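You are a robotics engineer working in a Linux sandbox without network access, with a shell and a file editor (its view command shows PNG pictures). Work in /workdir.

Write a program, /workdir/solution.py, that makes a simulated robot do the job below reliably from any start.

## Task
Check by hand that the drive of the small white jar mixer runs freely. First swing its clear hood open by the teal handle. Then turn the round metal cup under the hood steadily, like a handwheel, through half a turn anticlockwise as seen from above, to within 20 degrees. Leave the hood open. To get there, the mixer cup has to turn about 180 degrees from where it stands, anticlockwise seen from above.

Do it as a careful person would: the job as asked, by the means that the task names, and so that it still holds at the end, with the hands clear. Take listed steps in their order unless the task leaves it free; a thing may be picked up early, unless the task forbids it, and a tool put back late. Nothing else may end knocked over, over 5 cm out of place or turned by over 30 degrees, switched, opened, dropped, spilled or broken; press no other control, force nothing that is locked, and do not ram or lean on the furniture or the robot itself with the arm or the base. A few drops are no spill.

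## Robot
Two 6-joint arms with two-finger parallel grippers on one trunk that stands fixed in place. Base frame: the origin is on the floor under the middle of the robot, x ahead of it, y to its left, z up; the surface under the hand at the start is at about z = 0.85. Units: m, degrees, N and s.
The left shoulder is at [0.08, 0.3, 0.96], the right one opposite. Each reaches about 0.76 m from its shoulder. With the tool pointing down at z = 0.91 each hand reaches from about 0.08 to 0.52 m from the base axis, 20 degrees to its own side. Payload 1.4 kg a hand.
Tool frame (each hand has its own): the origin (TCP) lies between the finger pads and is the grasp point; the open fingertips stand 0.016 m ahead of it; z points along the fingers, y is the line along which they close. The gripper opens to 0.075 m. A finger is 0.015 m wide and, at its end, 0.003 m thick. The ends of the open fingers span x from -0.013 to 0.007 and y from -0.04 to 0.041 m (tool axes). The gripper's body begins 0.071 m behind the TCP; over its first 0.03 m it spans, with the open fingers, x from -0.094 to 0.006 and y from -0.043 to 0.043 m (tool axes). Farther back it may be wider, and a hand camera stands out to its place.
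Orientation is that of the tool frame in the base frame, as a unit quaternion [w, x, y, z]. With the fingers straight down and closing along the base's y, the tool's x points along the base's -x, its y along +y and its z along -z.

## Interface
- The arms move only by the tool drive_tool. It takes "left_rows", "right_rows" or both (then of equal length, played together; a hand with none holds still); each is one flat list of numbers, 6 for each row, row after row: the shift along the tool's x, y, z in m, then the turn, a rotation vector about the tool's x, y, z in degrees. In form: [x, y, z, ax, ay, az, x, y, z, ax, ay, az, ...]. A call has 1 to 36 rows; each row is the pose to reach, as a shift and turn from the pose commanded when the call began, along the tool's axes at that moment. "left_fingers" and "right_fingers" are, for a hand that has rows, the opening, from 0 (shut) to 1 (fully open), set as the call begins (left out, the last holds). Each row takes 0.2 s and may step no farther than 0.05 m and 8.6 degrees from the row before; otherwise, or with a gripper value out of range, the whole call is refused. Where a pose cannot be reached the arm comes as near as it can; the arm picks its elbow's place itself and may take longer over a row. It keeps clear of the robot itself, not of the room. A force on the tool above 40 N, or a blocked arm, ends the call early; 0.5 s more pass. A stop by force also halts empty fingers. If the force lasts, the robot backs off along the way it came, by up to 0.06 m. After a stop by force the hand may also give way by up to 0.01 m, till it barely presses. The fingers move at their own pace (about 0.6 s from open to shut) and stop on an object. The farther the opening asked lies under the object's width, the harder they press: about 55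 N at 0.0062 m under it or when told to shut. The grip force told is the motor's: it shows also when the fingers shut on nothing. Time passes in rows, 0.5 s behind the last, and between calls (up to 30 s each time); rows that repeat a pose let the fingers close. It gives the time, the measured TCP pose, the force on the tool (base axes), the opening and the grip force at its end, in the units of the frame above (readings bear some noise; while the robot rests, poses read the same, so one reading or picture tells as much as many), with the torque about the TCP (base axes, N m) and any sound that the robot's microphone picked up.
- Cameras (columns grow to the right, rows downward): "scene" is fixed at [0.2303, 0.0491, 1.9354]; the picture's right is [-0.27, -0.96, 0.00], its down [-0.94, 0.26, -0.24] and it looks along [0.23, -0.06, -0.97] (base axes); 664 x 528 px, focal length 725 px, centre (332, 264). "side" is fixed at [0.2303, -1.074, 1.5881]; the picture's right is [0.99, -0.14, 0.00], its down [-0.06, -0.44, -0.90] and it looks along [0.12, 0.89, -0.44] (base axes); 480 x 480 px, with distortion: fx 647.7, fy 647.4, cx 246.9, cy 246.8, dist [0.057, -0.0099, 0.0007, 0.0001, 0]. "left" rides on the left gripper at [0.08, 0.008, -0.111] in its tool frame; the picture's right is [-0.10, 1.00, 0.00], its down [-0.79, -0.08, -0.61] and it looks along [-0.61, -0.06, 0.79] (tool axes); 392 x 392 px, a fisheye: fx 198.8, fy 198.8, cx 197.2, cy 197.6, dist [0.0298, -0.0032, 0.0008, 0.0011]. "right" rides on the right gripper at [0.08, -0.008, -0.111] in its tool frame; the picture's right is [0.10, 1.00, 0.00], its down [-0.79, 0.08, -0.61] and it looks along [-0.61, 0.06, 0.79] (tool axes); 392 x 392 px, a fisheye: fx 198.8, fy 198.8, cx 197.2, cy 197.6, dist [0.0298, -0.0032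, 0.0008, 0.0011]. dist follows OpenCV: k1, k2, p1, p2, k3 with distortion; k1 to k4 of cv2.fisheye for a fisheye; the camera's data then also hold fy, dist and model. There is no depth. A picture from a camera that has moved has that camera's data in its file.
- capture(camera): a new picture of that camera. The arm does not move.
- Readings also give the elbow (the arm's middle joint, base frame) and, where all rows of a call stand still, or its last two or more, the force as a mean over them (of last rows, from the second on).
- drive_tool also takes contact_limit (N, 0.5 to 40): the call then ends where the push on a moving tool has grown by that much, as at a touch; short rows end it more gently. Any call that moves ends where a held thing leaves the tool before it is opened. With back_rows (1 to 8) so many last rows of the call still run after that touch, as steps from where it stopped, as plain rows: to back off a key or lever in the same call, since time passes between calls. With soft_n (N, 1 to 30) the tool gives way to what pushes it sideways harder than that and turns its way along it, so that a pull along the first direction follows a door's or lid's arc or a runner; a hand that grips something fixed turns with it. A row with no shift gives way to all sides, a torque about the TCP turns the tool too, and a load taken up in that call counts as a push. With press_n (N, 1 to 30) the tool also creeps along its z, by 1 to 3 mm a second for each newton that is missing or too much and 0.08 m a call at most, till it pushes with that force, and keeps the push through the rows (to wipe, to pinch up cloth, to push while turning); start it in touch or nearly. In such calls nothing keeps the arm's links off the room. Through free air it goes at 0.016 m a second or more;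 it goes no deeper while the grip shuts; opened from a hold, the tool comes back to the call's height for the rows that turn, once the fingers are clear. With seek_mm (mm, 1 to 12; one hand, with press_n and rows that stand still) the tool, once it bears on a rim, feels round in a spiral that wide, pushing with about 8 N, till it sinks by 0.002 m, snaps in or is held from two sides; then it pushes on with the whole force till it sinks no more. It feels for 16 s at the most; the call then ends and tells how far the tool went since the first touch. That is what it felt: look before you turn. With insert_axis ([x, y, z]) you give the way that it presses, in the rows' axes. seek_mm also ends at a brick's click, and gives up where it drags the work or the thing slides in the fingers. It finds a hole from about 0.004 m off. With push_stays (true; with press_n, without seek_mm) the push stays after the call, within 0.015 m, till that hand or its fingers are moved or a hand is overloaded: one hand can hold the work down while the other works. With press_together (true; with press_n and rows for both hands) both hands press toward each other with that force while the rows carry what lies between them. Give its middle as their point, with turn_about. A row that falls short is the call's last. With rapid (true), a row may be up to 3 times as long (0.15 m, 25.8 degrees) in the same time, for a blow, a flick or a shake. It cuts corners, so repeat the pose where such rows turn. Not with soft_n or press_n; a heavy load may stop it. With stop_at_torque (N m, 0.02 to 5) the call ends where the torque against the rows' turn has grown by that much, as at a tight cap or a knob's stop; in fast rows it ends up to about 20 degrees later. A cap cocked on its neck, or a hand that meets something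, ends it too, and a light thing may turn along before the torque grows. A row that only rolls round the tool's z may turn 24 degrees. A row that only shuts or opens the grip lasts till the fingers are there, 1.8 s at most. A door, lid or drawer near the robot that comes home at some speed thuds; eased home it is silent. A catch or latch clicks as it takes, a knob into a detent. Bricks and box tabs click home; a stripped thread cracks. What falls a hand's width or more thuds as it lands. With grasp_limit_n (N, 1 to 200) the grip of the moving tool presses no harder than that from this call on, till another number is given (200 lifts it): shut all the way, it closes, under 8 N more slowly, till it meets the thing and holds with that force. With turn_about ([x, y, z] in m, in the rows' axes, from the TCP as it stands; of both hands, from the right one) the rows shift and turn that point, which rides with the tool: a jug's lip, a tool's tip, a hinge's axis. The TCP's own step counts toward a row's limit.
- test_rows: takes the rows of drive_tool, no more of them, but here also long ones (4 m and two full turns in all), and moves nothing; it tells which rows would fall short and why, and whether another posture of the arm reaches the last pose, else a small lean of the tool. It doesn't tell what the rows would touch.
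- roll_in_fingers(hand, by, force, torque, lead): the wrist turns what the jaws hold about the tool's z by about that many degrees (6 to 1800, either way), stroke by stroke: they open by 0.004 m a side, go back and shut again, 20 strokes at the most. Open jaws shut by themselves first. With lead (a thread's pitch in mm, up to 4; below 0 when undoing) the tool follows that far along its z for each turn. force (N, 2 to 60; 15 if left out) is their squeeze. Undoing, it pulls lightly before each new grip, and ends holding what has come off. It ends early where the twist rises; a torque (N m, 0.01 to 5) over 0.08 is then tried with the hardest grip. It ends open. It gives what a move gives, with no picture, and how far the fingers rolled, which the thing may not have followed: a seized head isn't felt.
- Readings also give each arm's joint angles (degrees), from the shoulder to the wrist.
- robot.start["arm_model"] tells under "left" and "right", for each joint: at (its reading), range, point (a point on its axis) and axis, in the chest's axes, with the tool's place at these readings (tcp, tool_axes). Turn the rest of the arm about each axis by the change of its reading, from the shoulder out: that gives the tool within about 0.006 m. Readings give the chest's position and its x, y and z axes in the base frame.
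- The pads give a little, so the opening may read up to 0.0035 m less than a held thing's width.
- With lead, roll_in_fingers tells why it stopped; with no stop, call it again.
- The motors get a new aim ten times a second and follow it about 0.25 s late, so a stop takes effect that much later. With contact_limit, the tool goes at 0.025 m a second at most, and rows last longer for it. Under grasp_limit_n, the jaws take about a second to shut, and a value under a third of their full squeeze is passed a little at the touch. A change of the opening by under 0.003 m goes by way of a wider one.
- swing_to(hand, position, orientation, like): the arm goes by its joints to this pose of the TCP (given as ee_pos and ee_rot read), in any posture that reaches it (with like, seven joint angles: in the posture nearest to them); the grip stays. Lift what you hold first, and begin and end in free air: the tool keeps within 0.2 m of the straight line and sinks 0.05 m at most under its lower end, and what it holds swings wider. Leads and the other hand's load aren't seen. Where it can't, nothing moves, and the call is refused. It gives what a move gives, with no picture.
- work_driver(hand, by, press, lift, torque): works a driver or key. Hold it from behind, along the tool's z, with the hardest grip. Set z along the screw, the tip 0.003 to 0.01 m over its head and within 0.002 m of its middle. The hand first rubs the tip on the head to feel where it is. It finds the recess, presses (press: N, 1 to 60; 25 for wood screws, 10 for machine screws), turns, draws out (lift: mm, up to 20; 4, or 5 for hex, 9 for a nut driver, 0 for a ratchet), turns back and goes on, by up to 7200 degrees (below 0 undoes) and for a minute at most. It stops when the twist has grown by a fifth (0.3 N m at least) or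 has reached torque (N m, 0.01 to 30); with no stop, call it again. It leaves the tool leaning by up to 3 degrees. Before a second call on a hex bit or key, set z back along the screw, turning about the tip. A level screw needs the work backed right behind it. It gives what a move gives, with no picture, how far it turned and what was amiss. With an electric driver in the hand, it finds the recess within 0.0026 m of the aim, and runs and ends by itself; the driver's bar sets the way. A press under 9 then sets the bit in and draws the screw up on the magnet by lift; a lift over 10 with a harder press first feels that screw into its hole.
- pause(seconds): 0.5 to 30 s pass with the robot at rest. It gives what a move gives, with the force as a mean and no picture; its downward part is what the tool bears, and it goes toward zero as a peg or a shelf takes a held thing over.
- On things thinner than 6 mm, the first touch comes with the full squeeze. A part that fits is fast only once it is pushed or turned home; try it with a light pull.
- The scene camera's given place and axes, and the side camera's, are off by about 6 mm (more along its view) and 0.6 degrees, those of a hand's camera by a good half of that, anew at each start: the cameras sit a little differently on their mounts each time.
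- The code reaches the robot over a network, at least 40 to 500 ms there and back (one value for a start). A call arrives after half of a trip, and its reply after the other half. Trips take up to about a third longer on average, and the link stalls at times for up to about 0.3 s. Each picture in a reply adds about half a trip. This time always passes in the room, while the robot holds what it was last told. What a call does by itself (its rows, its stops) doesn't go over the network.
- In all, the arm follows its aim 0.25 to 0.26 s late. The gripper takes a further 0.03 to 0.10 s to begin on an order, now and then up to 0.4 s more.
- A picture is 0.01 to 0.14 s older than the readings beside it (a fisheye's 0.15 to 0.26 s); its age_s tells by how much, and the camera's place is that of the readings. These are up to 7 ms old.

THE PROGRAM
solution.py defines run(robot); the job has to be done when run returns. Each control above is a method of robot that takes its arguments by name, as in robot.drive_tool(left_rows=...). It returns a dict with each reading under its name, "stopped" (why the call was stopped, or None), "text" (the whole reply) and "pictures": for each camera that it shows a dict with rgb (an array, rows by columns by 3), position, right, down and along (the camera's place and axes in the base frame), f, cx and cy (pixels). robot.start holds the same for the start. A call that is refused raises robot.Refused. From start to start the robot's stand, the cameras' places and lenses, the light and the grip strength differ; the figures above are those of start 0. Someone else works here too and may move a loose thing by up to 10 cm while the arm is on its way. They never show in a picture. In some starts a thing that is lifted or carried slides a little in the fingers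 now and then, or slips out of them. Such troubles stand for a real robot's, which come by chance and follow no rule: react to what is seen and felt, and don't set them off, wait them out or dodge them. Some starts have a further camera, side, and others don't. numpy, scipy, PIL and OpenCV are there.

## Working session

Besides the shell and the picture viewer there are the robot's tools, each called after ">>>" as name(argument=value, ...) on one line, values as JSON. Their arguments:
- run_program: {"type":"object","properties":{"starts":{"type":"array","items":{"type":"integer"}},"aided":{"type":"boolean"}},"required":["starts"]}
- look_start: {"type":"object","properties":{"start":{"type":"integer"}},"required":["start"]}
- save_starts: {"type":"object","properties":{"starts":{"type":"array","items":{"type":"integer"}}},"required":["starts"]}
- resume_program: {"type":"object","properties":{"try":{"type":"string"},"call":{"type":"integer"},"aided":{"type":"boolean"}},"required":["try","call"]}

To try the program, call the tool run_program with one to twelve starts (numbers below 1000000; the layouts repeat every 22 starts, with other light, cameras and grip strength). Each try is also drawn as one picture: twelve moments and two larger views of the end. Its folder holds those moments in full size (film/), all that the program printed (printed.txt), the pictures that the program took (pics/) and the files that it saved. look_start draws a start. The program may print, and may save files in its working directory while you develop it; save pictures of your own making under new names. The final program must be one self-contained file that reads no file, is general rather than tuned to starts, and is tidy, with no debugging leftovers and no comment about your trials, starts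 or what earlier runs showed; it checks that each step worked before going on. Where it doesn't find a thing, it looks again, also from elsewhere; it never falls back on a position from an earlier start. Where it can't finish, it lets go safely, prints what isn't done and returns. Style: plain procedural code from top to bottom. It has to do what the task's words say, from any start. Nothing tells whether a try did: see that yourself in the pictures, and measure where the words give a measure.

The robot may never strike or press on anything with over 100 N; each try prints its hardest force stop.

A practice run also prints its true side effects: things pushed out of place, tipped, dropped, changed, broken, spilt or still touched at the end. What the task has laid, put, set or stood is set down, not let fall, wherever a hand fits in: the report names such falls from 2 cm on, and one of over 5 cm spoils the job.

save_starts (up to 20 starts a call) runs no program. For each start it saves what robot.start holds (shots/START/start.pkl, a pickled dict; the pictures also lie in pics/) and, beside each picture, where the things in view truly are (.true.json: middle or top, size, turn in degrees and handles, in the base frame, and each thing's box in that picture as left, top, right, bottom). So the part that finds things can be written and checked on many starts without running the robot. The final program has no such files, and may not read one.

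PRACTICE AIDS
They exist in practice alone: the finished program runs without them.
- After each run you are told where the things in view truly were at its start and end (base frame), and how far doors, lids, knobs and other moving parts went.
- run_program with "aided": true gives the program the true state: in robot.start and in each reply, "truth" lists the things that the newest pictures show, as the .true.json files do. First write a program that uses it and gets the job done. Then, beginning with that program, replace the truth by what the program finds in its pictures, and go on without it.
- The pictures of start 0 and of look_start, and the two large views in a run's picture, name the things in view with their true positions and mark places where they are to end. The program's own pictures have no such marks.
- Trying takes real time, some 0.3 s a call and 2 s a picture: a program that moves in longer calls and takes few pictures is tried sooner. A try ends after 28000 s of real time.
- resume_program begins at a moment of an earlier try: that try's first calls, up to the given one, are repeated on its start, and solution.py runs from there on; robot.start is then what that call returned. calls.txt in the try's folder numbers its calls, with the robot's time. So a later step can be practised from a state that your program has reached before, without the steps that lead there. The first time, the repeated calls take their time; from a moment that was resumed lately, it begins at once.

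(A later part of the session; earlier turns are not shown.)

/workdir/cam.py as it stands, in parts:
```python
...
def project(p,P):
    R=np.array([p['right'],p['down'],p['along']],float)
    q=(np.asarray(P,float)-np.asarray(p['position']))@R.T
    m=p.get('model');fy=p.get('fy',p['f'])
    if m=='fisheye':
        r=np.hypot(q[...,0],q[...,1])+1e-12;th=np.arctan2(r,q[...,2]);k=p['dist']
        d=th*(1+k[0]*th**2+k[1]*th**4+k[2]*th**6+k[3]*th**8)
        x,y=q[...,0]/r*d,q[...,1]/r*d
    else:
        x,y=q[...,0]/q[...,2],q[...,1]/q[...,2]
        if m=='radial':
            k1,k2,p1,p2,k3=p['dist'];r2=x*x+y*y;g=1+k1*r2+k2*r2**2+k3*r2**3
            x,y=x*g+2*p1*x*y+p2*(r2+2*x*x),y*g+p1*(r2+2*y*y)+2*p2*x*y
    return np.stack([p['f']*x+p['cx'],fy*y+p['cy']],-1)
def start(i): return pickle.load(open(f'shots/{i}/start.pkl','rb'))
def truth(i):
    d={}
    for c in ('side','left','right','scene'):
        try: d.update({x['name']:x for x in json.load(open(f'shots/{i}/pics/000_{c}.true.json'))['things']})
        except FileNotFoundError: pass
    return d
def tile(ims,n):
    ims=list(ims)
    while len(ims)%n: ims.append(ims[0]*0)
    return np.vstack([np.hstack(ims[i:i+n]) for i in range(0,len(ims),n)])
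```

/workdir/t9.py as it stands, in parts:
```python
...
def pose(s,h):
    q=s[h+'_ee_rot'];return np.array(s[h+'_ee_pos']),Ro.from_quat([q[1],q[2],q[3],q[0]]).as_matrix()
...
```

View /workdir/v/s.png

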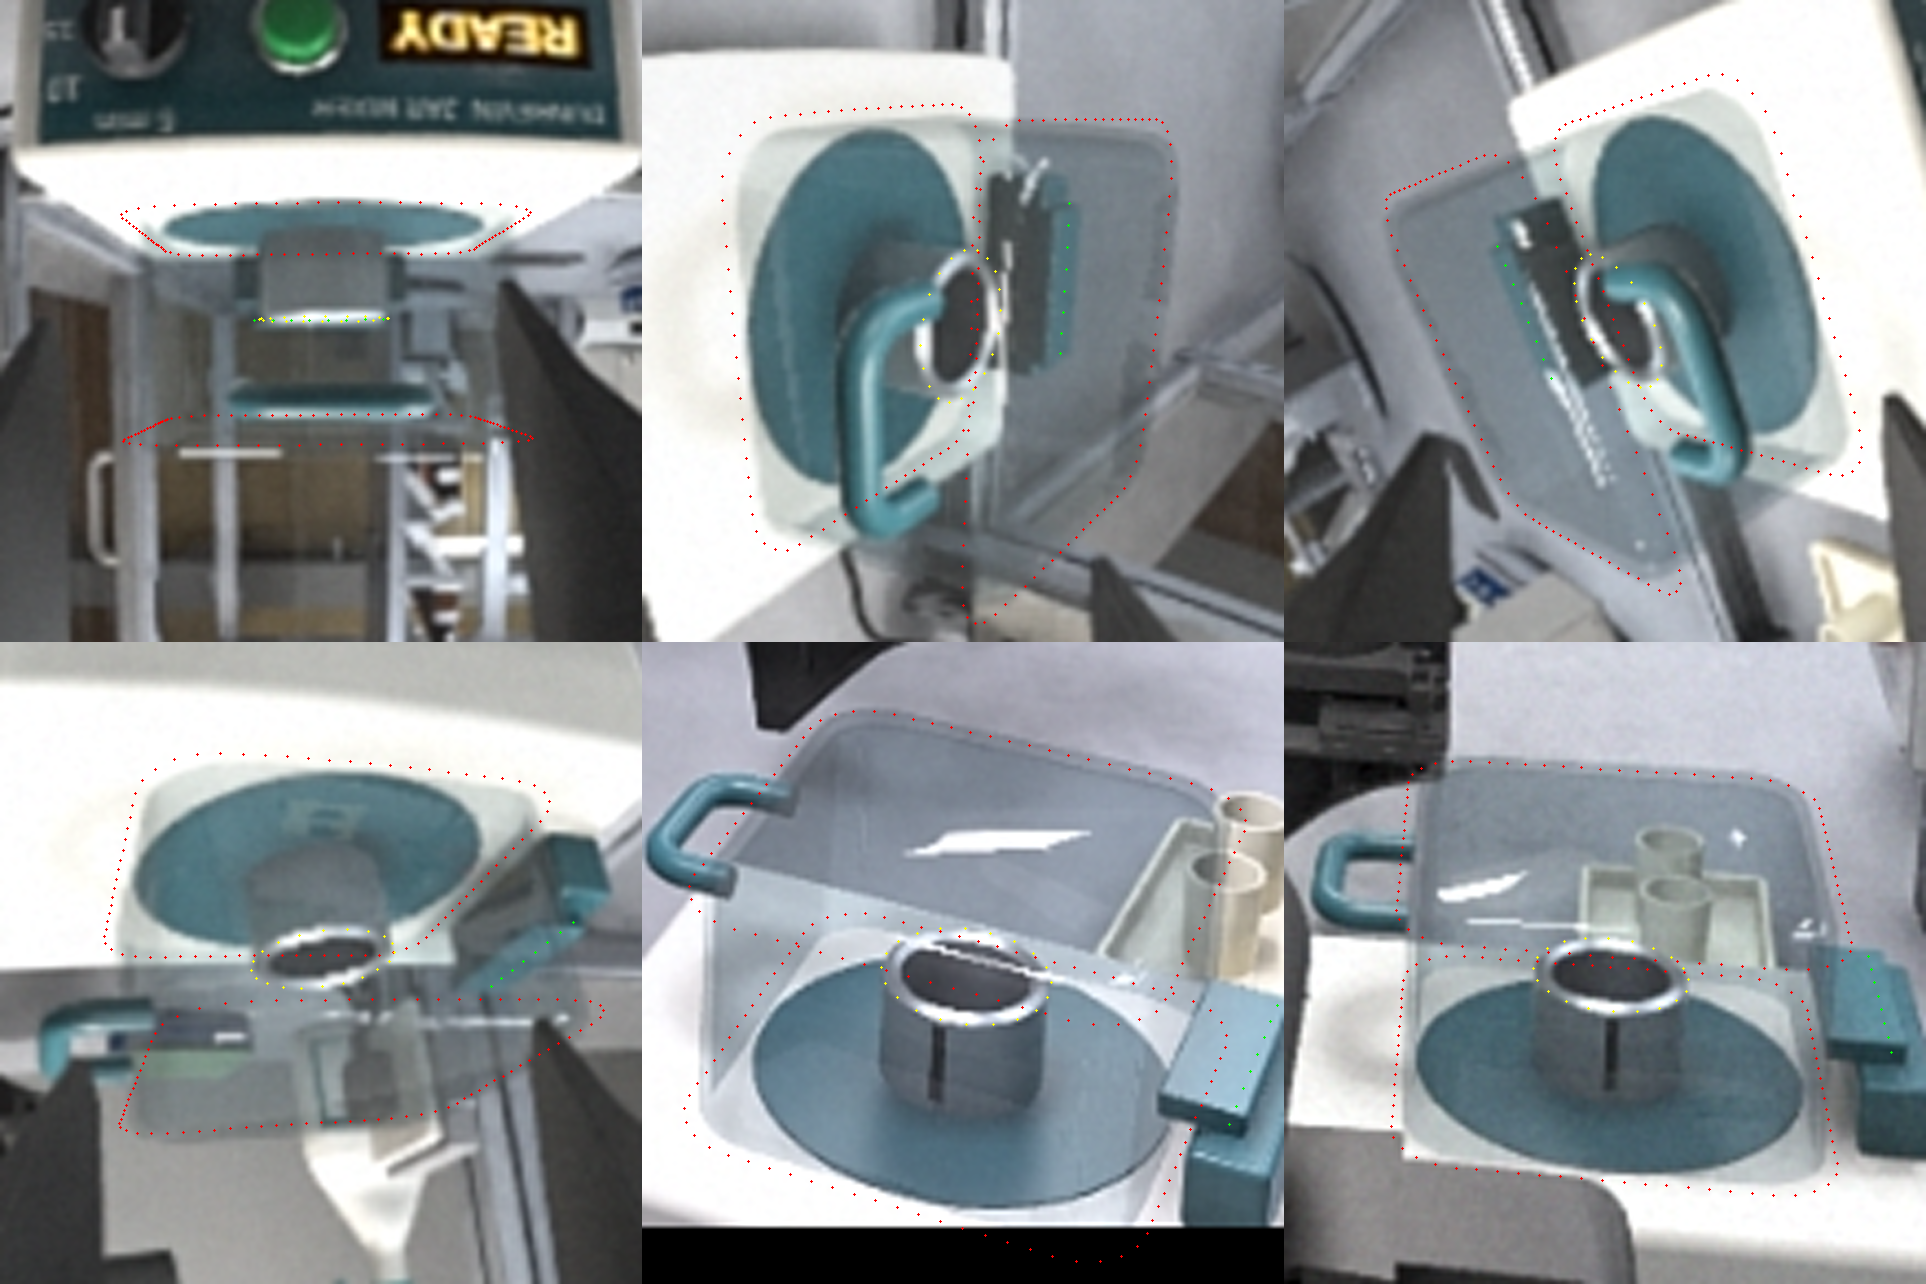

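```bash
cd /workdir; cat > part_vision.py <<'E'
"""Open the jar mixer's hood by its handle, then turn its cup half a turn anticlockwise.

A pose is a pair (position, rotation matrix). The mixer's frame has its origin on the bench
under the cup, x from the front panel to the hinge, y to the left and z up.
"""
import cv2
import numpy as np
from scipy.ndimage import map_coordinates
from scipy.spatial.transform import Rotation

BENCH_Z = 0.85

# The mixer's shape, in its own frame (m, degrees).
BODY_HALF_WIDTH, BODY_BACK, BODY_TOP, BODY_ROUNDING = 0.085, 0.100, 0.0745, 0.0095
PANEL_X, PANEL_HALF_WIDTH, PANEL_LOW, PANEL_HIGH = -0.1097, 0.0753, 0.011, 0.0666
DISC_RADIUS = 0.060
CUP_RADIUS = 0.0237
HINGE = np.array([0.082, 0.0, 0.105])
HANDLE = np.array([-0.089, 0.0, 0.135])
HANDLE_HALF_WIDTH, HANDLE_BEND, HANDLE_LEG, HANDLE_RADIUS = 0.025, 0.0125, 0.020, 0.0044
HOOD_TRAVEL = 80.0

# The hand, in the tool frame.
CAMERA_MOUNT = np.array([0.0806, 0.0074, -0.111])
FULL_OPENING = 0.075
FINGERS_DOWN = np.diag([-1.0, 1.0, -1.0])
SIDE = {"left": 1, "right": -1}


# ---------------------------------------------------------------- geometry

def unit(v):
    return v / np.linalg.norm(v, axis=-1, keepdims=True)


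def turn(vector):
    """Rotation matrix of a rotation vector in degrees."""
    return Rotation.from_rotvec(vector, degrees=True).as_matrix()


def turn_vector(matrix):
    return Rotation.from_matrix(matrix).as_rotvec(degrees=True)


def about_y(angle):
    return turn([0, angle, 0])


def about_z(angle):
    return turn([0, 0, angle])


def wrapped(angle):
    return (angle + 180) % 360 - 180


def compose(a, b):
    return a[0] + a[1] @ b[0], a[1] @ b[1]


def inverse(pose):
    return -pose[1].T @ pose[0], pose[1].T


def difference(a, b):
    """The shift (m) and turn (degrees) that take pose b to pose a, in their common frame."""
    return np.r_[a[0] - b[0], turn_vector(a[1] @ b[1].T)]


def displaced(pose, change):
    return pose[0] + change[:3], turn(change[3:]) @ pose[1]


def on_hood(points, angle):
    """Where points of the shut hood lie when it is open by that angle."""
    return (points - HINGE) @ about_y(angle).T + HINGE


def outward(angles):
    a = np.radians(angles)
    return np.stack([np.cos(a), np.sin(a), np.zeros_like(a)], -1)


# ---------------------------------------------------------------- pictures

def camera_pose(picture):
    axes = np.array([picture["right"], picture["down"], picture["along"]], float).T
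    return np.array(picture["position"], float), Rotation.from_matrix(axes).as_matrix()


def pixels(picture, q):
    """Column and row of points given in the camera's axes."""
    if picture.get("model") == "fisheye":
        r = np.hypot(q[..., 0], q[..., 1]) + 1e-12
        a = np.arctan2(r, q[..., 2])
        k = picture["dist"]
        scale = a * (1 + k[0] * a**2 + k[1] * a**4 + k[2] * a**6 + k[3] * a**8) / r
        x, y = q[..., 0] * scale, q[..., 1] * scale
    else:
        depth = np.maximum(q[..., 2], 1e-3)
        x, y = q[..., 0] / depth, q[..., 1] / depth
        if picture.get("dist") is not None:
            k1, k2, p1, p2, k3 = picture["dist"]
            r2 = np.minimum(x * x + y * y, 2.0)
            gain = 1 + k1 * r2 + k2 * r2**2 + k3 * r2**3
            x, y = (x * gain + 2 * p1 * x * y + p2 * (r2 + 2 * x * x),
                    y * gain + 2 * p2 * x * y + p1 * (r2 + 2 * y * y))
    return np.stack([picture["f"] * x + picture["cx"],
                     picture.get("fy", picture["f"]) * y + picture["cy"]], -1)


def project(picture, camera, points):
    return pixels(picture, (points - camera[0]) @ camera[1])


def sample(image, at):
    return map_coordinates(image, [at[..., 1], at[..., 0]], order=1)


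def with_layers(picture):
    """The picture with a brightness and a teal layer, both free of the colour cast."""
    rgb = cv2.GaussianBlur(np.asarray(picture["rgb"], np.float32), (0, 0), 0.6)
    level = rgb.mean(2)
    plain = (level > np.percentile(level, 50)) & (rgb.max(2) < 245)
    cast = np.median(rgb[plain] / level[plain, None], 0) if plain.sum() > 100 else np.ones(3)
    red, green, blue = (rgb / cast).transpose(2, 0, 1)
    teal = 3 * (np.minimum(green, blue) - red) / (red + green + blue + 30)
    return dict(picture, bright=level / 255, teal=teal)


# ---------------------------------------------------------------- the mixer's outline

def handle_line(angle):
    """Points along the middle of the handle's tube, and its direction there."""
    straight = HANDLE_HALF_WIDTH - HANDLE_BEND
    bend = np.radians([22, 45, 68])
    x = np.r_[0, 0, 0, HANDLE_BEND * (1 - np.cos(bend)), np.linspace(HANDLE_BEND, HANDLE_LEG, 3)]
    y = np.r_[np.linspace(0.2, 1, 3) * straight, straight + HANDLE_BEND * np.sin(bend),
              [HANDLE_HALF_WIDTH] * 3]
    heading = np.r_[0, 0, 0, bend, [np.pi / 2] * 3]
    points = np.vstack([np.c_[x, s * y, 0 * x] for s in (1, -1)]) + HANDLE
    along = np.vstack([np.c_[np.sin(heading), s * np.cos(heading), 0 * x] for s in (1, -1)])
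    return on_hood(points, angle), along @ about_y(angle).T


def outline(eye, hood_angle):
    """The mixer's edges that face an eye: part name -> (points, outward way, way along)."""
    parts = {}
    out = outward(np.arange(0, 360, 6.0))
    rim = out * DISC_RADIUS + [0, 0, BODY_TOP]
    sight = rim[:, None] + unit(eye - rim)[:, None] * np.linspace(0, 0.1, 30)[:, None]
    behind_cup = ((np.hypot(sight[..., 0], sight[..., 1]) < CUP_RADIUS + 0.003)
                  & (sight[..., 2] < 0.11)).any(1)
    keep = ~behind_cup & (unit(eye - rim)[:, 2] > 0.08)
    parts["disc"] = rim[keep], out[keep], np.cross(out[keep], [0, 0, 1])

    x, w = PANEL_X, PANEL_HALF_WIDTH
    edges = [([x, -0.07, PANEL_HIGH], [x, 0.07, PANEL_HIGH], [0, 0, 1], 24),
             ([x, w, 0.016], [x, w, 0.060], [0, 1, 0], 10),
             ([x, -w, 0.016], [x, -w, 0.060], [0, -1, 0], 10)]
    points = np.vstack([np.linspace(a, b, n) for a, b, _, n in edges])
    out = np.vstack([np.tile(way, (n, 1)) for _, _, way, n in edges]).astype(float)
    keep = unit(eye - points)[:, 0] < -0.35
    parts["panel"] = points[keep], out[keep], np.cross(out[keep], [1, 0, 0])

    r = BODY_ROUNDING
    x, w, z = BODY_BACK - r, BODY_HALF_WIDTH - r, BODY_TOP - r
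    edges = [([-0.09, w, z], [x - 0.01, w, z], [0, 1, 0], 16),
             ([-0.09, -w, z], [x - 0.01, -w, z], [0, -1, 0], 16)]
    points = np.vstack([np.linspace(a, b, n) for a, b, _, n in edges])
    face = np.vstack([np.tile(way, (n, 1)) for _, _, way, n in edges])
    along = np.cross(face, [0.0, 0, 1])
    out = unit(np.cross(along, points - eye))
    out *= np.sign((out * (face + [0, 0, 1])).sum(1))[:, None]
    keep = (unit(eye - points) * face).sum(1) < -0.02
    parts["body"] = (points + r * out)[keep], out[keep], along[keep]

    bearing = np.degrees(np.arctan2(eye[1], eye[0]))
    spread = np.degrees(np.arccos(CUP_RADIUS / max(np.hypot(eye[0], eye[1]), CUP_RADIUS)))
    out = np.repeat(outward(bearing + np.array([spread, -spread])), 5, 0)
    up = np.tile([0.0, 0, 1], (10, 1))
    heights = np.tile(np.linspace(0.080, 0.098, 5), 2)[:, None]
    parts["cup"] = out * CUP_RADIUS + up * heights, out, up

    if hood_angle is not None:
        points, along = handle_line(hood_angle)
        out = unit(np.cross(along, points - eye))
        out, along = np.vstack([out, -out]), np.vstack([along, along])
        parts["handle"] = np.vstack([points, points]) + HANDLE_RADIUS * out, out, along
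    return parts


# Per part: the layer in which its edge shows, and whether that rises or falls outward.
EDGE_LOOK = {"disc": ("bright", 1), "panel": ("bright", 1), "body": ("bright", -1),
             "cup": ("teal", 1), "handle": ("teal", -1)}


def match_edges(picture, camera, hood_angle, reach):
    """For the outline's points, the best edge within reach pixels across the outline."""
    steps = np.arange(-reach, reach + 0.01, 0.25)
    height, width = picture["teal"].shape
    found = {}
    for name, (points, out, along) in outline(camera[0], hood_angle).items():
        at = project(picture, camera, points)
        keep = ((at > 6) & (at < [width - 7, height - 7])).all(1)
        points, out, along, at = points[keep], out[keep], along[keep], at[keep]
        normal = unit(project(picture, camera, points + 1e-4 * along) - at)[:, ::-1] * [-1, 1]
        outside = project(picture, camera, points + 1e-4 * out) - at
        normal *= np.sign((normal * outside).sum(1))[:, None]
        line = at[:, None] + steps[:, None] * normal[:, None]
        layer, sign = EDGE_LOOK[name]
        step = normal[:, None]
        strength = sign * (sample(picture[layer], line + step) - sample(picture[layer], line - step))
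        if name in ("disc", "panel"):
            strength *= sample(picture["teal"], line - 2.5 * step) > 0.1
        best = strength.argmax(1)
        index = np.arange(len(points))
        clear = (strength[index, best] > 0.06) & (best > 0) & (best < len(steps) - 1)
        found[name] = points[clear], line[index, best][clear], normal[clear]
    return found


def edge_misses(picture, camera, points, edges, normals):
    return ((project(picture, camera, points) - edges) * normals).sum(1)


def moved_camera(camera, pivot, change):
    """The camera after a turn about the pivot and a shift; change may hold many rows."""
    rotation = turn(change[..., 3:])
    return pivot + change[..., :3] + rotation @ (camera[0] - pivot), rotation @ camera[1]


def teal_contrast(picture, cameras, hood_angle, blur):
    """For many camera poses, how much tealer the picture is inside the outline than outside."""
    teal = cv2.GaussianBlur(np.clip(picture["teal"], 0, 0.35), (0, 0), blur)
    eye = np.median(cameras[0], 0)
    parts = outline(eye, hood_angle)
    score = 0
    for name in ("disc", "panel", "handle"):
        if name in parts and len(parts[name][0]):
            points, out, _ = parts[name]
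            for depth, sign in ((-0.0045, 1), (0.006, -1)):
                q = ((points + depth * out) - cameras[0][:, None]) @ cameras[1]
                score = score + sign * sample(teal, pixels(picture, q)).sum(1)
    return score


def fit_camera(picture, camera, pivot, spread, hood_angle):
    """Correct a camera's pose in the mixer's frame so that the outline lies on the picture.

    spread is the doubt in the given pose: a shift (m) and a turn (degrees) about the pivot.
    Returns the pose and, for each part, how many outline points lie on an edge.
    """
    spread = np.array(spread, float)
    random = np.random.default_rng(0)
    change, cover = np.zeros(6), np.diag(spread**2)
    for blur in (4, 3, 3, 2, 2, 1.5, 1.5, 1):
        trials = random.multivariate_normal(change, cover, 1500)
        score = teal_contrast(picture, moved_camera(camera, pivot, trials), hood_angle, blur)
        best = trials[np.argsort(score - 0.1 * ((trials / spread)**2).sum(1))[-40:]]
        change, cover = best.mean(0), 1.5 * np.cov(best.T) + np.diag((0.03 * spread)**2)

    for reach in (5, 4, 3, 2, 2):
        found = match_edges(picture, moved_camera(camera, pivot, change), hood_angle, reach)
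        edges = [np.vstack(column) for column in zip(*found.values())]
        for _ in range(5):
            miss = edge_misses(picture, moved_camera(camera, pivot, change), *edges)
            slope = np.array([edge_misses(picture, moved_camera(camera, pivot, change + nudge), *edges)
                              - miss for nudge in np.diag(1e-3 * spread)]).T / 1e-3
            weighted = slope.T / (1 + (4 * miss / reach)**2)
            change = change - spread * np.linalg.solve(weighted @ slope + np.eye(6),
                                                       weighted @ miss + change / spread)
    camera = moved_camera(camera, pivot, change)
    found = match_edges(picture, camera, hood_angle, 3)
    return camera, {name: int((abs(edge_misses(picture, camera, *edges)) < 1).sum())
                    for name, edges in found.items()}


def hood_angle_in(picture, camera):
    """The hood's angle, from where its handle shows; None if it does not."""
    angles = np.arange(-4, HOOD_TRAVEL + 8, 0.5)
    scores = []
    for angle in angles:
        points, along = handle_line(angle)
        out = 1.9 * HANDLE_RADIUS * unit(np.cross(along, points - camera[0]))
        middle, one, other = (sample(picture["teal"], project(picture, camera, points + s * out))
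                              for s in (0, 1, -1))
        scores.append(np.mean(middle - (one + other) / 2))
    best = int(np.argmax(scores))
    return float(angles[best]) if scores[best] > 0.1 else None


def find_mixer(picture):
    """The mixer's pose in the base frame and its hood's angle from a fixed camera, or None."""
    camera = camera_pose(picture)
    teal = cv2.GaussianBlur(np.clip(picture["teal"], 0, 0.35), (0, 0), 1.5)
    places = np.mgrid[0.2:0.85:0.006, -0.6:0.6:0.006].reshape(2, -1).T
    places = np.c_[places, np.full(len(places), BENCH_Z)]
    ring = outward(np.arange(0, 360, 15.0))

    def teal_at(points):
        return sample(teal, project(picture, camera, points)).mean(-1)

    def teal_round(radius):
        return teal_at(places[:, None] + ring * radius + [0, 0, BODY_TOP])

    score = teal_round(0.85 * DISC_RADIUS) - teal_round(1.15 * DISC_RADIUS)
    hinge_block = HINGE + np.linspace([0.002, -0.028, -0.006], [0.002, 0.028, -0.006], 9)
    for _ in range(3):
        place = places[score.argmax()]
        score[np.linalg.norm(places - place, axis=1) < 0.05] = -1
        yaw = max(np.arange(-90, 91, 3.0), key=lambda a: teal_at(place + hinge_block @ about_z(a).T)
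                  + teal_at(place + handle_line(0)[0] @ about_z(a).T))
        guess = compose(inverse((place, about_z(yaw))), camera)
        seen, support = fit_camera(picture, guess, np.zeros(3), [0.006, 0.006, 1e-4, 0.02, 0.02, 5],
                                   hood_angle_in(picture, guess))
        if support["disc"] >= 25 and support["body"] + support["panel"] >= 6:
            position, rotation = compose(camera, inverse(seen))
            return (position, about_z(turn_vector(rotation)[2])), hood_angle_in(picture, seen)
    return None
E
cat > t11.py <<'E'
import time,sys
from part_vision import *
from cam import start,truth
import part_vision as pv
f0=pv.fit_camera
def f1(*a):
    r=f0(*a);print('   ',r[1],end='');return r
pv.fit_camera=f1
for i in range(40):
    t=time.time();r=find_mixer(with_layers(start(i)['pictures'][sys.argv[1]]));c=truth(i)['mixer cup']['centre']
    print(i,None if r is None else (((r[0][0]-[c[0],c[1],.85])*1000).round(1),turn_vector(r[0][1])[2].round(1),r[1]),round(time.time()-t,1))
E
python3 t11.py scene
```

```text
    {'disc': 43, 'panel': 0, 'body': 31, 'cup': 5, 'handle': 15}0 (array([8.7, 2.3, 0. ]), np.float64(0.2), -2.5) 0.6
    {'disc': 12, 'panel': 0, 'body': 0, 'cup': 0}    {'disc': 52, 'panel': 0, 'body': 16, 'cup': 7, 'handle': 36}1 (array([-0. , -0.3, -0. ]), np.float64(-0.2), -2.0) 0.9
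    {'disc': 29, 'panel': 0, 'body': 7, 'cup': 4, 'handle': 36}2 (array([-12.8, -10.9,  -0. ]), np.float64(-0.9), -1.0) 0.5
    {'disc': 34, 'panel': 0, 'body': 10, 'cup': 8, 'handle': 33}3 (array([ 6. , -2.6, -0. ]), np.float64(-0.1), -2.0) 0.5
    {'disc': 53, 'panel': 0, 'body': 15, 'cup': 3, 'handle': 14}4 (array([8.1, 0.1, 0. ]), np.float64(0.9), -2.5) 0.7
    {'disc': 50, 'panel': 0, 'body': 15, 'cup': 4, 'handle': 36}5 (array([-0.5, 17.5, -0. ]), np.float64(0.0), -1.5) 0.6
    {'disc': 47, 'panel': 0, 'body': 31, 'cup': 6, 'handle': 18}6 (array([-1.7, -5.1, -0. ]), np.float64(0.1), -3.0) 0.6
    {'disc': 51, 'panel': 0, 'body': 16, 'cup': 1, 'handle': 36}7 (array([20.8,  9.6,  0. ]), np.float64(0.8), -3.5) 0.9
    {'disc': 46, 'panel': 0, 'body': 31, 'cup': 2, 'handle': 36}8 (array([24. , -5.4,  0. ]), np.float64(0.1), -3.5) 0.7
    {'disc': 44, 'panel': 0, 'body': 29, 'cup': 2, 'handle': 16}9 (array([-3.2, -5.2, -0. ]), np.float64(0.0), -1.5) 0.7
    {'disc': 54, 'panel': 0, 'body': 7, 'cup': 7, 'handle': 22}10 (array([ 1.3, -1.1,  0. ]), np.float64(2.1), 0.0) 0.7
    {'disc': 48, 'panel': 0, 'body': 28, 'cup': 9, 'handle': 36}11 (array([12.3, -1.1, -0. ]), np.float64(-0.4), -2.5) 0.6
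    {'disc': 46, 'panel': 0, 'body': 29, 'cup': 2, 'handle': 17}12 (array([ -1.7, -12.3,  -0. ]), np.float64(0.3), -1.5) 0.6
    {'disc': 44, 'panel': 0, 'body': 16, 'cup': 5, 'handle': 35}13 (array([18.4,  1. ,  0. ]), np.float64(0.2), -3.5) 0.6
    {'disc': 48, 'panel': 0, 'body': 29, 'cup': 9, 'handle': 36}14 (array([ 5.5, 10.8, -0. ]), np.float64(-0.2), -1.5) 0.7
    {'disc': 49, 'panel': 0, 'body': 15, 'cup': 5, 'handle': 36}15 (array([ 5.9, -2.8, -0. ]), np.float64(-0.0), -3.5) 0.7
    {'disc': 8, 'panel': 0, 'body': 0, 'cup': 0, 'handle': 8}    {'disc': 5, 'panel': 0, 'body': 0, 'cup': 0}    {'disc': 21, 'panel': 0, 'body': 12, 'cup': 0, 'handle': 35}16 None 1.4
    {'disc': 49, 'panel': 0, 'body': 29, 'cup': 10, 'handle': 36}17 (array([ 5.9,  9.6, -0. ]), np.float64(0.2), -2.5) 0.7
    {'disc': 49, 'panel': 0, 'body': 13, 'cup': 3, 'handle': 12}18 (array([ 1.5, -5. ,  0. ]), np.float64(0.5), -2.5) 0.6
    {'disc': 46, 'panel': 0, 'body': 31, 'cup': 8, 'handle': 11}19 (array([ 0.3, -5.7,  0. ]), np.float64(-0.1), -1.5) 0.6
    {'disc': 50, 'panel': 0, 'body': 29, 'cup': 8, 'handle': 12}20 (array([ 2.1, 14. , -0. ]), np.float64(0.7), -1.5) 0.6
    {'disc': 55, 'panel': 0, 'body': 16, 'cup': 10, 'handle': 32}21 (array([3.9, 0.9, 0. ]), np.float64(-0.2), -2.5) 0.6
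    {'disc': 49, 'panel': 0, 'body': 11, 'cup': 2, 'handle': 35}22 (array([-0.5, 15.5, -0. ]), np.float64(0.2), -3.5) 0.5
    {'disc': 5, 'panel': 0, 'body': 0, 'cup': 0, 'handle': 4}    {'disc': 0, 'panel': 0, 'body': 0, 'cup': 0, 'handle': 8}    {'disc': 8, 'panel': 0, 'body': 16, 'cup': 0}23 None 1.4
    {'disc': 50, 'panel': 0, 'body': 15, 'cup': 4, 'handle': 14}24 (array([3.4, 2. , 0. ]), np.float64(0.4), -3.5) 0.6
    {'disc': 34, 'panel': 0, 'body': 26, 'cup': 0, 'handle': 33}25 (array([ -0.7, -12.4,  -0. ]), np.float64(-0.1), -3.5) 0.5
    {'disc': 49, 'panel': 0, 'body': 16, 'cup': 9, 'handle': 35}26 (array([-12. ,  -4.4,  -0. ]), np.float64(-0.2), -2.0) 0.5
    {'disc': 6, 'panel': 0, 'body': 0, 'cup': 0, 'handle': 13}    {'disc': 31, 'panel': 0, 'body': 5, 'cup': 0, 'handle': 29}    {'disc': 4, 'panel': 0, 'body': 1, 'cup': 0}27 None 1.2
    {'disc': 45, 'panel': 0, 'body': 32, 'cup': 0, 'handle': 34}28 (array([17.5, 13.4,  0. ]), np.float64(0.8), 0.5) 0.7
    {'disc': 42, 'panel': 0, 'body': 31, 'cup': 4, 'handle': 15}29 (array([15.3,  4.3, -0. ]), np.float64(-0.1), -3.5) 0.5
    {'disc': 49, 'panel': 0, 'body': 16, 'cup': 8, 'handle': 36}30 (array([17.6,  6.4, -0. ]), np.float64(0.6), -2.5) 0.4
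    {'disc': 42, 'panel': 0, 'body': 13, 'cup': 9, 'handle': 36}31 (array([-5.9,  4.1,  0. ]), np.float64(-0.8), -0.5) 0.6
    {'disc': 43, 'panel': 0, 'body': 31, 'cup': 6, 'handle': 12}32 (array([-0.2, -2.7,  0. ]), np.float64(-0.5), -2.0) 0.7
    {'disc': 42, 'panel': 0, 'body': 32, 'cup': 8, 'handle': 36}33 (array([ 5.2,  2.9, -0. ]), np.float64(0.7), -3.5) 0.6
    {'disc': 48, 'panel': 0, 'body': 14, 'cup': 0, 'handle': 14}34 (array([14.2,  1. , -0. ]), np.float64(0.7), -3.0) 0.6
    {'disc': 32, 'panel': 0, 'body': 31, 'cup': 0, 'handle': 35}35 (array([ 1.2, -2.1,  0. ]), np.float64(0.7), -4.0) 0.6
    {'disc': 46, 'panel': 0, 'body': 14, 'cup': 0, 'handle': 36}36 (array([ 0.3,  8.6, -0. ]), np.float64(-0.7), -1.0) 0.7
    {'disc': 43, 'panel': 0, 'body': 15, 'cup': 1, 'handle': 29}37 (array([ 5.1, 10. , -0. ]), np.float64(0.8), -3.0) 0.6
    {'disc': 42, 'panel': 0, 'body': 15, 'cup': 5, 'handle': 36}38 (array([ 5.3,  4.1, -0. ]), np.float64(0.3), -2.0) 0.6
    {'disc': 33, 'panel': 0, 'body': 23, 'cup': 4, 'handle': 32}39 (array([-7.4, -9. , -0. ]), np.float64(-0.7), -2.0) 0.6
```

```bash
cd /workdir; cat > t12.py <<'E'
from part_vision import *
from cam import start,truth,tile
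ims=[];ts=[]
for i in (16,23,27,2,35):
    p=with_layers(start(i)['pictures']['scene']);c=truth(i)['mixer cup']['centre']
    u=project(p,camera_pose(p),np.array(c)).astype(int)
    cr=lambda a:cv2.resize(cv2.copyMakeBorder(a,200,200,200,200,0)[u[1]+100:u[1]+300,u[0]+100:u[0]+300],None,fx=2,fy=2)
    ims.append(cr(p['rgb'][...,::-1]));ts.append(cr(cv2.cvtColor(np.clip(p['teal']*500+50,0,255).astype(np.uint8),cv2.COLOR_GRAY2BGR)))
cv2.imwrite('v/s.png',tile(ims+ts,5))
E
python3 t12.py
```

```text
(no output)
```

View /workdir/v/s.png

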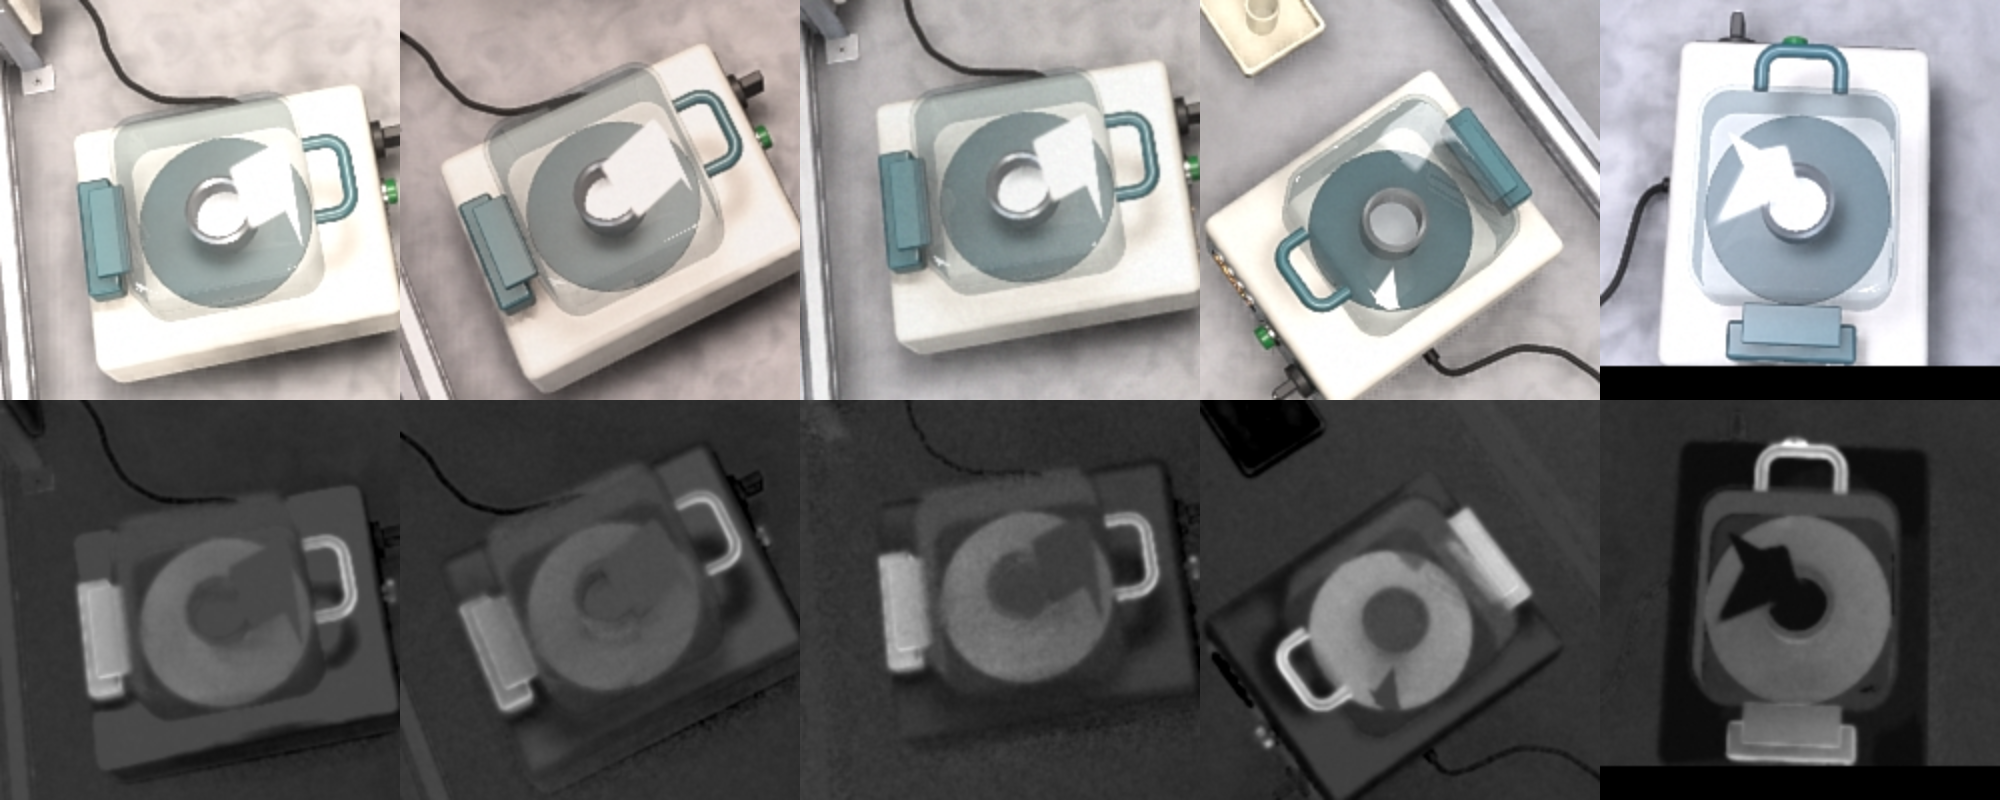

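```bash
cd /workdir; python3 - <<'E'
s=open('part_vision.py').read()
a=s.index('def find_mixer')
s=s[:a]+'''def find_mixer(picture):
    """The mixer's pose in the base frame and its hood's angle from a fixed camera, or None."""
    camera = camera_pose(picture)
    teal = cv2.GaussianBlur(np.clip(picture["teal"], 0, 0.35), (0, 0), 1.5)
    places = np.mgrid[0.2:0.85:0.005, -0.6:0.6:0.005].reshape(2, -1).T
    places = np.c_[places, np.full(len(places), BENCH_Z)]

    def teal_at(points):
        return sample(teal, project(picture, camera, places[:, None] + points)).mean(-1)

    ring = DISC_RADIUS * outward(np.arange(0, 360, 15.0))
    disc = teal_at(0.85 * ring + [0, 0, BODY_TOP]) - teal_at(1.15 * ring + [0, 0, BODY_TOP])
    likely = np.argsort(disc)[-1000:]
    places, disc = places[likely], disc[likely]
    hinge_block = HINGE + np.linspace([0.002, -0.028, -0.006], [0.002, 0.028, -0.006], 9)
    yaws = np.arange(-90, 91, 3.0)
    score = np.array([3 * disc + teal_at(hinge_block @ about_z(yaw).T)
                      + teal_at(handle_line(0)[0] @ about_z(yaw).T) for yaw in yaws])
    for _ in range(4):
        row, column = np.unravel_index(score.argmax(), score.shape)
        score[:, np.linalg.norm(places - places[column], axis=1) < 0.04] = -1
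        guess = compose(inverse((places[column], about_z(yaws[row]))), camera)
        seen, support = fit_camera(picture, guess, np.zeros(3), [0.006, 0.006, 1e-4, 0.02, 0.02, 5],
                                   hood_angle_in(picture, guess))
        if support["disc"] >= 20 and sum(support.values()) >= 40:
            position, rotation = compose(camera, inverse(seen))
            return (position, about_z(turn_vector(rotation)[2])), hood_angle_in(picture, seen)
    return None
'''
s=s.replace('''            strength *= sample(picture["teal"], line - 2.5 * step) > 0.1
''','''            inner, outer = (sample(picture["teal"], line + s * step) for s in (-2.5, 2.5))
            strength *= inner > max(0.04, 0) + 0.7 * np.maximum(outer, 0)
'''.replace('max(0.04, 0)','0.04'))
open('part_vision.py','w').write(s)
E
python3 t11.py scene | cut -c1-200
```

```text
    {'disc': 42, 'panel': 0, 'body': 31, 'cup': 5, 'handle': 15}0 (array([9. , 2.3, 0. ]), np.float64(0.2), -3.0) 0.8
    {'disc': 57, 'panel': 0, 'body': 9, 'cup': 8, 'handle': 15}1 (array([-0.2, -0.1, -0. ]), np.float64(-1.6), 0.0) 0.5
    {'disc': 33, 'panel': 0, 'body': 12, 'cup': 4, 'handle': 36}2 (array([-13.7, -11.5,  -0. ]), np.float64(-1.0), 0.0) 0.5
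    {'disc': 40, 'panel': 0, 'body': 11, 'cup': 7, 'handle': 34}3 (array([ 5.9, -2.6, -0. ]), np.float64(0.0), -2.0) 0.5
    {'disc': 54, 'panel': 0, 'body': 14, 'cup': 3, 'handle': 13}4 (array([7.9, 0.1, 0. ]), np.float64(0.8), -2.5) 0.5
    {'disc': 53, 'panel': 0, 'body': 16, 'cup': 5, 'handle': 14}5 (array([-0.6, 17.5, -0. ]), np.float64(-0.1), -1.0) 0.5
    {'disc': 47, 'panel': 0, 'body': 32, 'cup': 6, 'handle': 36}6 (array([-2.5, -5.2,  0. ]), np.float64(0.1), -2.0) 0.5
    {'disc': 47, 'panel': 0, 'body': 13, 'cup': 3, 'handle': 36}7 (array([21.3,  9.5,  0. ]), np.float64(1.0), -4.0) 0.6
    {'disc': 41, 'panel': 0, 'body': 32, 'cup': 3, 'handle': 29}8 (array([24.8, -5.3, -0. ]), np.float64(0.1), -4.0) 0.5
    {'disc': 47, 'panel': 0, 'body': 30, 'cup': 2, 'handle': 36}9 (array([-3.1, -5.2, -0. ]), np.float64(-0.1), -2.0) 0.5
    {'disc': 58, 'panel': 0, 'body': 15, 'cup': 7, 'handle': 36}10 (array([ 1.8, -1.1, -0. ]), np.float64(0.2), -2.0) 0.5
    {'disc': 51, 'panel': 0, 'body': 28, 'cup': 9, 'handle': 36}11 (array([12.3, -1.1, -0. ]), np.float64(-0.4), -2.5) 0.5
    {'disc': 52, 'panel': 0, 'body': 29, 'cup': 2, 'handle': 11}12 (array([ -2.2, -12.4,  -0. ]), np.float64(0.3), -1.0) 0.4
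    {'disc': 33, 'panel': 0, 'body': 16, 'cup': 5, 'handle': 33}13 (array([20.4,  0.9, -0. ]), np.float64(0.6), -4.0) 0.5
    {'disc': 53, 'panel': 0, 'body': 29, 'cup': 9, 'handle': 22}14 (array([ 5.8, 10.9, -0. ]), np.float64(-0.3), -2.0) 0.5
    {'disc': 51, 'panel': 0, 'body': 15, 'cup': 5, 'handle': 20}15 (array([ 5.5, -2.8, -0. ]), np.float64(0.3), -3.0) 0.5
    {'disc': 45, 'panel': 0, 'body': 12, 'cup': 0, 'handle': 35}16 (array([-12.8,  13.2,  -0. ]), np.float64(0.9), -1.5) 0.5
    {'disc': 52, 'panel': 0, 'body': 30, 'cup': 9, 'handle': 26}17 (array([ 5.9,  9.6, -0. ]), np.float64(0.2), -2.5) 0.5
    {'disc': 49, 'panel': 0, 'body': 16, 'cup': 3, 'handle': 35}18 (array([ 2. , -4.8, -0. ]), np.float64(-0.1), -3.0) 0.5
    {'disc': 48, 'panel': 0, 'body': 31, 'cup': 9, 'handle': 30}19 (array([ 1.3, -5.6, -0. ]), np.float64(-0.1), -2.5) 0.4
    {'disc': 55, 'panel': 0, 'body': 26, 'cup': 8, 'handle': 10}20 (array([ 2., 14., -0.]), np.float64(0.6), -1.5) 0.4
    {'disc': 56, 'panel': 0, 'body': 16, 'cup': 10, 'handle': 17}21 (array([3.7, 0.9, 0. ]), np.float64(-0.4), -2.0) 0.4
    {'disc': 53, 'panel': 0, 'body': 10, 'cup': 2, 'handle': 14}22 (array([-1.1, 15.4, -0. ]), np.float64(1.0), -3.5) 0.5
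    {'disc': 48, 'panel': 0, 'body': 7, 'cup': 0, 'handle': 32}23 (array([-6.6,  1.6, -0. ]), np.float64(1.9), -4.0) 0.5
    {'disc': 52, 'panel': 0, 'body': 16, 'cup': 4, 'handle': 14}24 (array([3.4, 2. , 0. ]), np.float64(0.5), -3.0) 0.5
    {'disc': 50, 'panel': 0, 'body': 26, 'cup': 0, 'handle': 12}25 (array([ -2.5, -12.8,  -0. ]), np.float64(-0.3), -1.0) 0.5
    {'disc': 55, 'panel': 0, 'body': 14, 'cup': 9, 'handle': 12}26 (array([-13.1,  -4.4,  -0. ]), np.float64(-0.7), -1.0) 0.5
    {'disc': 48, 'panel': 0, 'body': 12, 'cup': 0, 'handle': 26}27 (array([-15.3,  -5.4,  -0. ]), np.float64(1.4), -4.0) 0.4
    {'disc': 45, 'panel': 0, 'body': 32, 'cup': 0, 'handle': 35}28 (array([17.2, 13.4,  0. ]), np.float64(0.8), 0.5) 0.5
    {'disc': 44, 'panel': 0, 'body': 31, 'cup': 5, 'handle': 29}29 (array([15.7,  4.3, -0. ]), np.float64(-0.0), -4.0) 0.4
    {'disc': 52, 'panel': 0, 'body': 16, 'cup': 7, 'handle': 33}30 (array([17.2,  6.3,  0. ]), np.float64(0.7), -2.0) 0.4
    {'disc': 48, 'panel': 0, 'body': 5, 'cup': 8, 'handle': 33}31 (array([-6.3,  3.3,  0. ]), np.float64(3.1), 1.0) 0.4
    {'disc': 41, 'panel': 0, 'body': 32, 'cup': 6, 'handle': 32}32 (array([ 0.8, -2.7,  0. ]), np.float64(-0.4), -3.0) 0.4
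    {'disc': 52, 'panel': 0, 'body': 32, 'cup': 6, 'handle': 15}33 (array([4.5, 2.9, 0. ]), np.float64(0.6), -3.0) 0.5
    {'disc': 52, 'panel': 0, 'body': 14, 'cup': 0, 'handle': 14}34 (array([13.9,  1.1, -0. ]), np.float64(0.6), -2.5) 0.4
    {'disc': 52, 'panel': 0, 'body': 31, 'cup': 0, 'handle': 12}35 (array([ 1.1, -2.2,  0. ]), np.float64(0.5), -4.0) 0.4
    {'disc': 56, 'panel': 0, 'body': 10, 'cup': 0, 'handle': 30}36 (array([ 0.9,  8.3, -0. ]), np.float64(0.7), -2.5) 0.4
    {'disc': 50, 'panel': 0, 'body': 13, 'cup': 1, 'handle': 13}37 (array([ 3.9,  9.9, -0. ]), np.float64(0.9), -2.0) 0.5
    {'disc': 50, 'panel': 0, 'body': 15, 'cup': 5, 'handle': 16}38 (array([ 5. ,  4.1, -0. ]), np.float64(0.5), -1.5) 0.5
    {'disc': 48, 'panel': 0, 'body': 20, 'cup': 5, 'handle': 36}39 (array([-8.7, -9.2, -0. ]), np.float64(-0.7), -0.5) 0.4
```

```bash
cd /workdir; cat > t13.py <<'E'
from part_vision import *
from cam import start,truth,tile
def tip_in(picture,at):
    zoom=4;c=np.round(at).astype(int)-[14,14]
    patch=cv2.resize(picture['bright'][c[1]:c[1]+36,c[0]:c[0]+28],None,fx=zoom,fy=zoom,interpolation=cv2.INTER_LINEAR)
    finger=np.percentile(patch[-8*zoom:],15);ground=np.median(patch[:8*zoom])
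    n,lab=cv2.connectedComponents((patch<finger+.4*(ground-finger)).astype(np.uint8))
    k=np.bincount(lab[-1],minlength=2)[1:].argmax()+1
    r,cc=np.nonzero(lab==k);top=r<r.min()+2*zoom
    return c+(np.array([cc[top].mean(),r.min()])+.5)/zoom-.5,finger,ground
for h in ('left','right'):
    out=[]
    for i in range(40):
        s=start(i);p=with_layers(s['pictures'][h]);w,x,y,z=s[h+'_ee_rot'];R=Rotation.from_quat([x,y,z,w]).as_matrix()
        cam=(CAMERA_MOUNT*[1,SIDE[h],1],R.T@camera_pose(p)[1])
        at=project(p,cam,np.array([[.006,-.039,.015],[.006,.039,.015]]))
        T=[tip_in(p,a) for a in at];u=np.array([t[0] for t in T])
        out.append(np.r_[(u-at).ravel(),np.linalg.norm(u[0]-u[1])-np.linalg.norm(at[0]-at[1]),T[0][1]/T[0][2],T[1][1]/T[1][2]])
    out=np.array(out);print(out[:14].round(2));print(out.mean(0),out.std(0),abs(out).max(0))
E
python3 t13.py
```

```text
[[-1.47  1.99  3.19  1.01  4.73  0.21  0.22]
 [ 5.22 -0.31  4.25 -0.09 -0.98  0.24  0.25]
 [-1.19 -1.93  1.39 -2.33  2.6   0.23  0.27]
 [-5.66 -2.58 -2.94 -3.48  2.79  0.31  0.24]
 [ 1.27  2.48  1.06  2.72 -0.23  0.28  0.22]
 [-4.88 -4.15 -3.56 -4.62  1.36  0.22  0.23]
 [-0.43 -3.07 -2.64 -2.81 -2.23  0.24  0.23]
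 [-3.   -4.9  -1.91 -4.48  1.05  0.25  0.21]
 [-2.05 -3.32 -0.01 -4.02  2.1   0.25  0.23]
 [-5.82 -1.41 -5.09 -1.3   0.72  0.28  0.22]
 [-0.08  6.95  0.39  6.54  0.5   0.26  0.24]
 [ 0.8  -2.25 -0.01 -2.38 -0.79  0.23  0.22]
 [ 0.77  6.18 -0.52  6.2  -1.29  0.27  0.24]
 [-2.07 -2.35 -0.68 -2.81  1.42  0.27  0.24]]
[-1.7689 -0.2086 -1.3421 -0.423   0.444   0.2455  0.2343] [2.9088 3.2479 3.2696 3.3457 2.5972 0.025  0.0168] [6.8363 6.9534 9.3331 6.5434 9.742  0.3133 0.2748]
[[ 1.33 -1.76 -0.18 -1.67 -1.5   0.3   0.19]
 [ 1.01  0.89 -5.3   4.84 -5.85  0.27  0.21]
 [ 0.36 -1.23  1.19 -1.    0.84  0.29  0.21]
 [-1.44  1.08  1.18  2.65  2.75  0.29  0.19]
 [-1.13  0.82 -3.54  1.13 -2.38  0.28  0.2 ]
 [-0.48  0.95  1.69  1.67  2.23  0.27  0.21]
 [ 3.54 -1.09  2.54 -0.37 -0.94  0.29  0.2 ]
 [ 0.15 -3.45  1.59 -2.77  1.49  0.28  0.2 ]
 [ 2.99 -1.03 -3.74 -0.79 -6.68  0.26  0.19]
 [ 1.44  3.03  1.53  3.98  0.18  0.27  0.2 ]
 [-3.48  0.2  -1.65  0.42  1.84  0.29  0.21]
 [ 0.83 -6.63  0.47 -5.51 -0.26  0.34  0.21]
 [-0.12 -0.98  1.12 -1.06  1.23  0.3   0.2 ]
 [ 0.04 -1.05 -3.23 -1.08 -3.26  0.29  0.21]]
[ 0.8161 -0.6828 -0.6187  0.3489 -1.3321  0.2813  0.1989] [3.2248 2.4326 2.9198 2.6538 3.3805 0.0272 0.0148] [ 8.7785  6.6338  7.5079  5.741  11.4184  0.3611  0.2416]
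```

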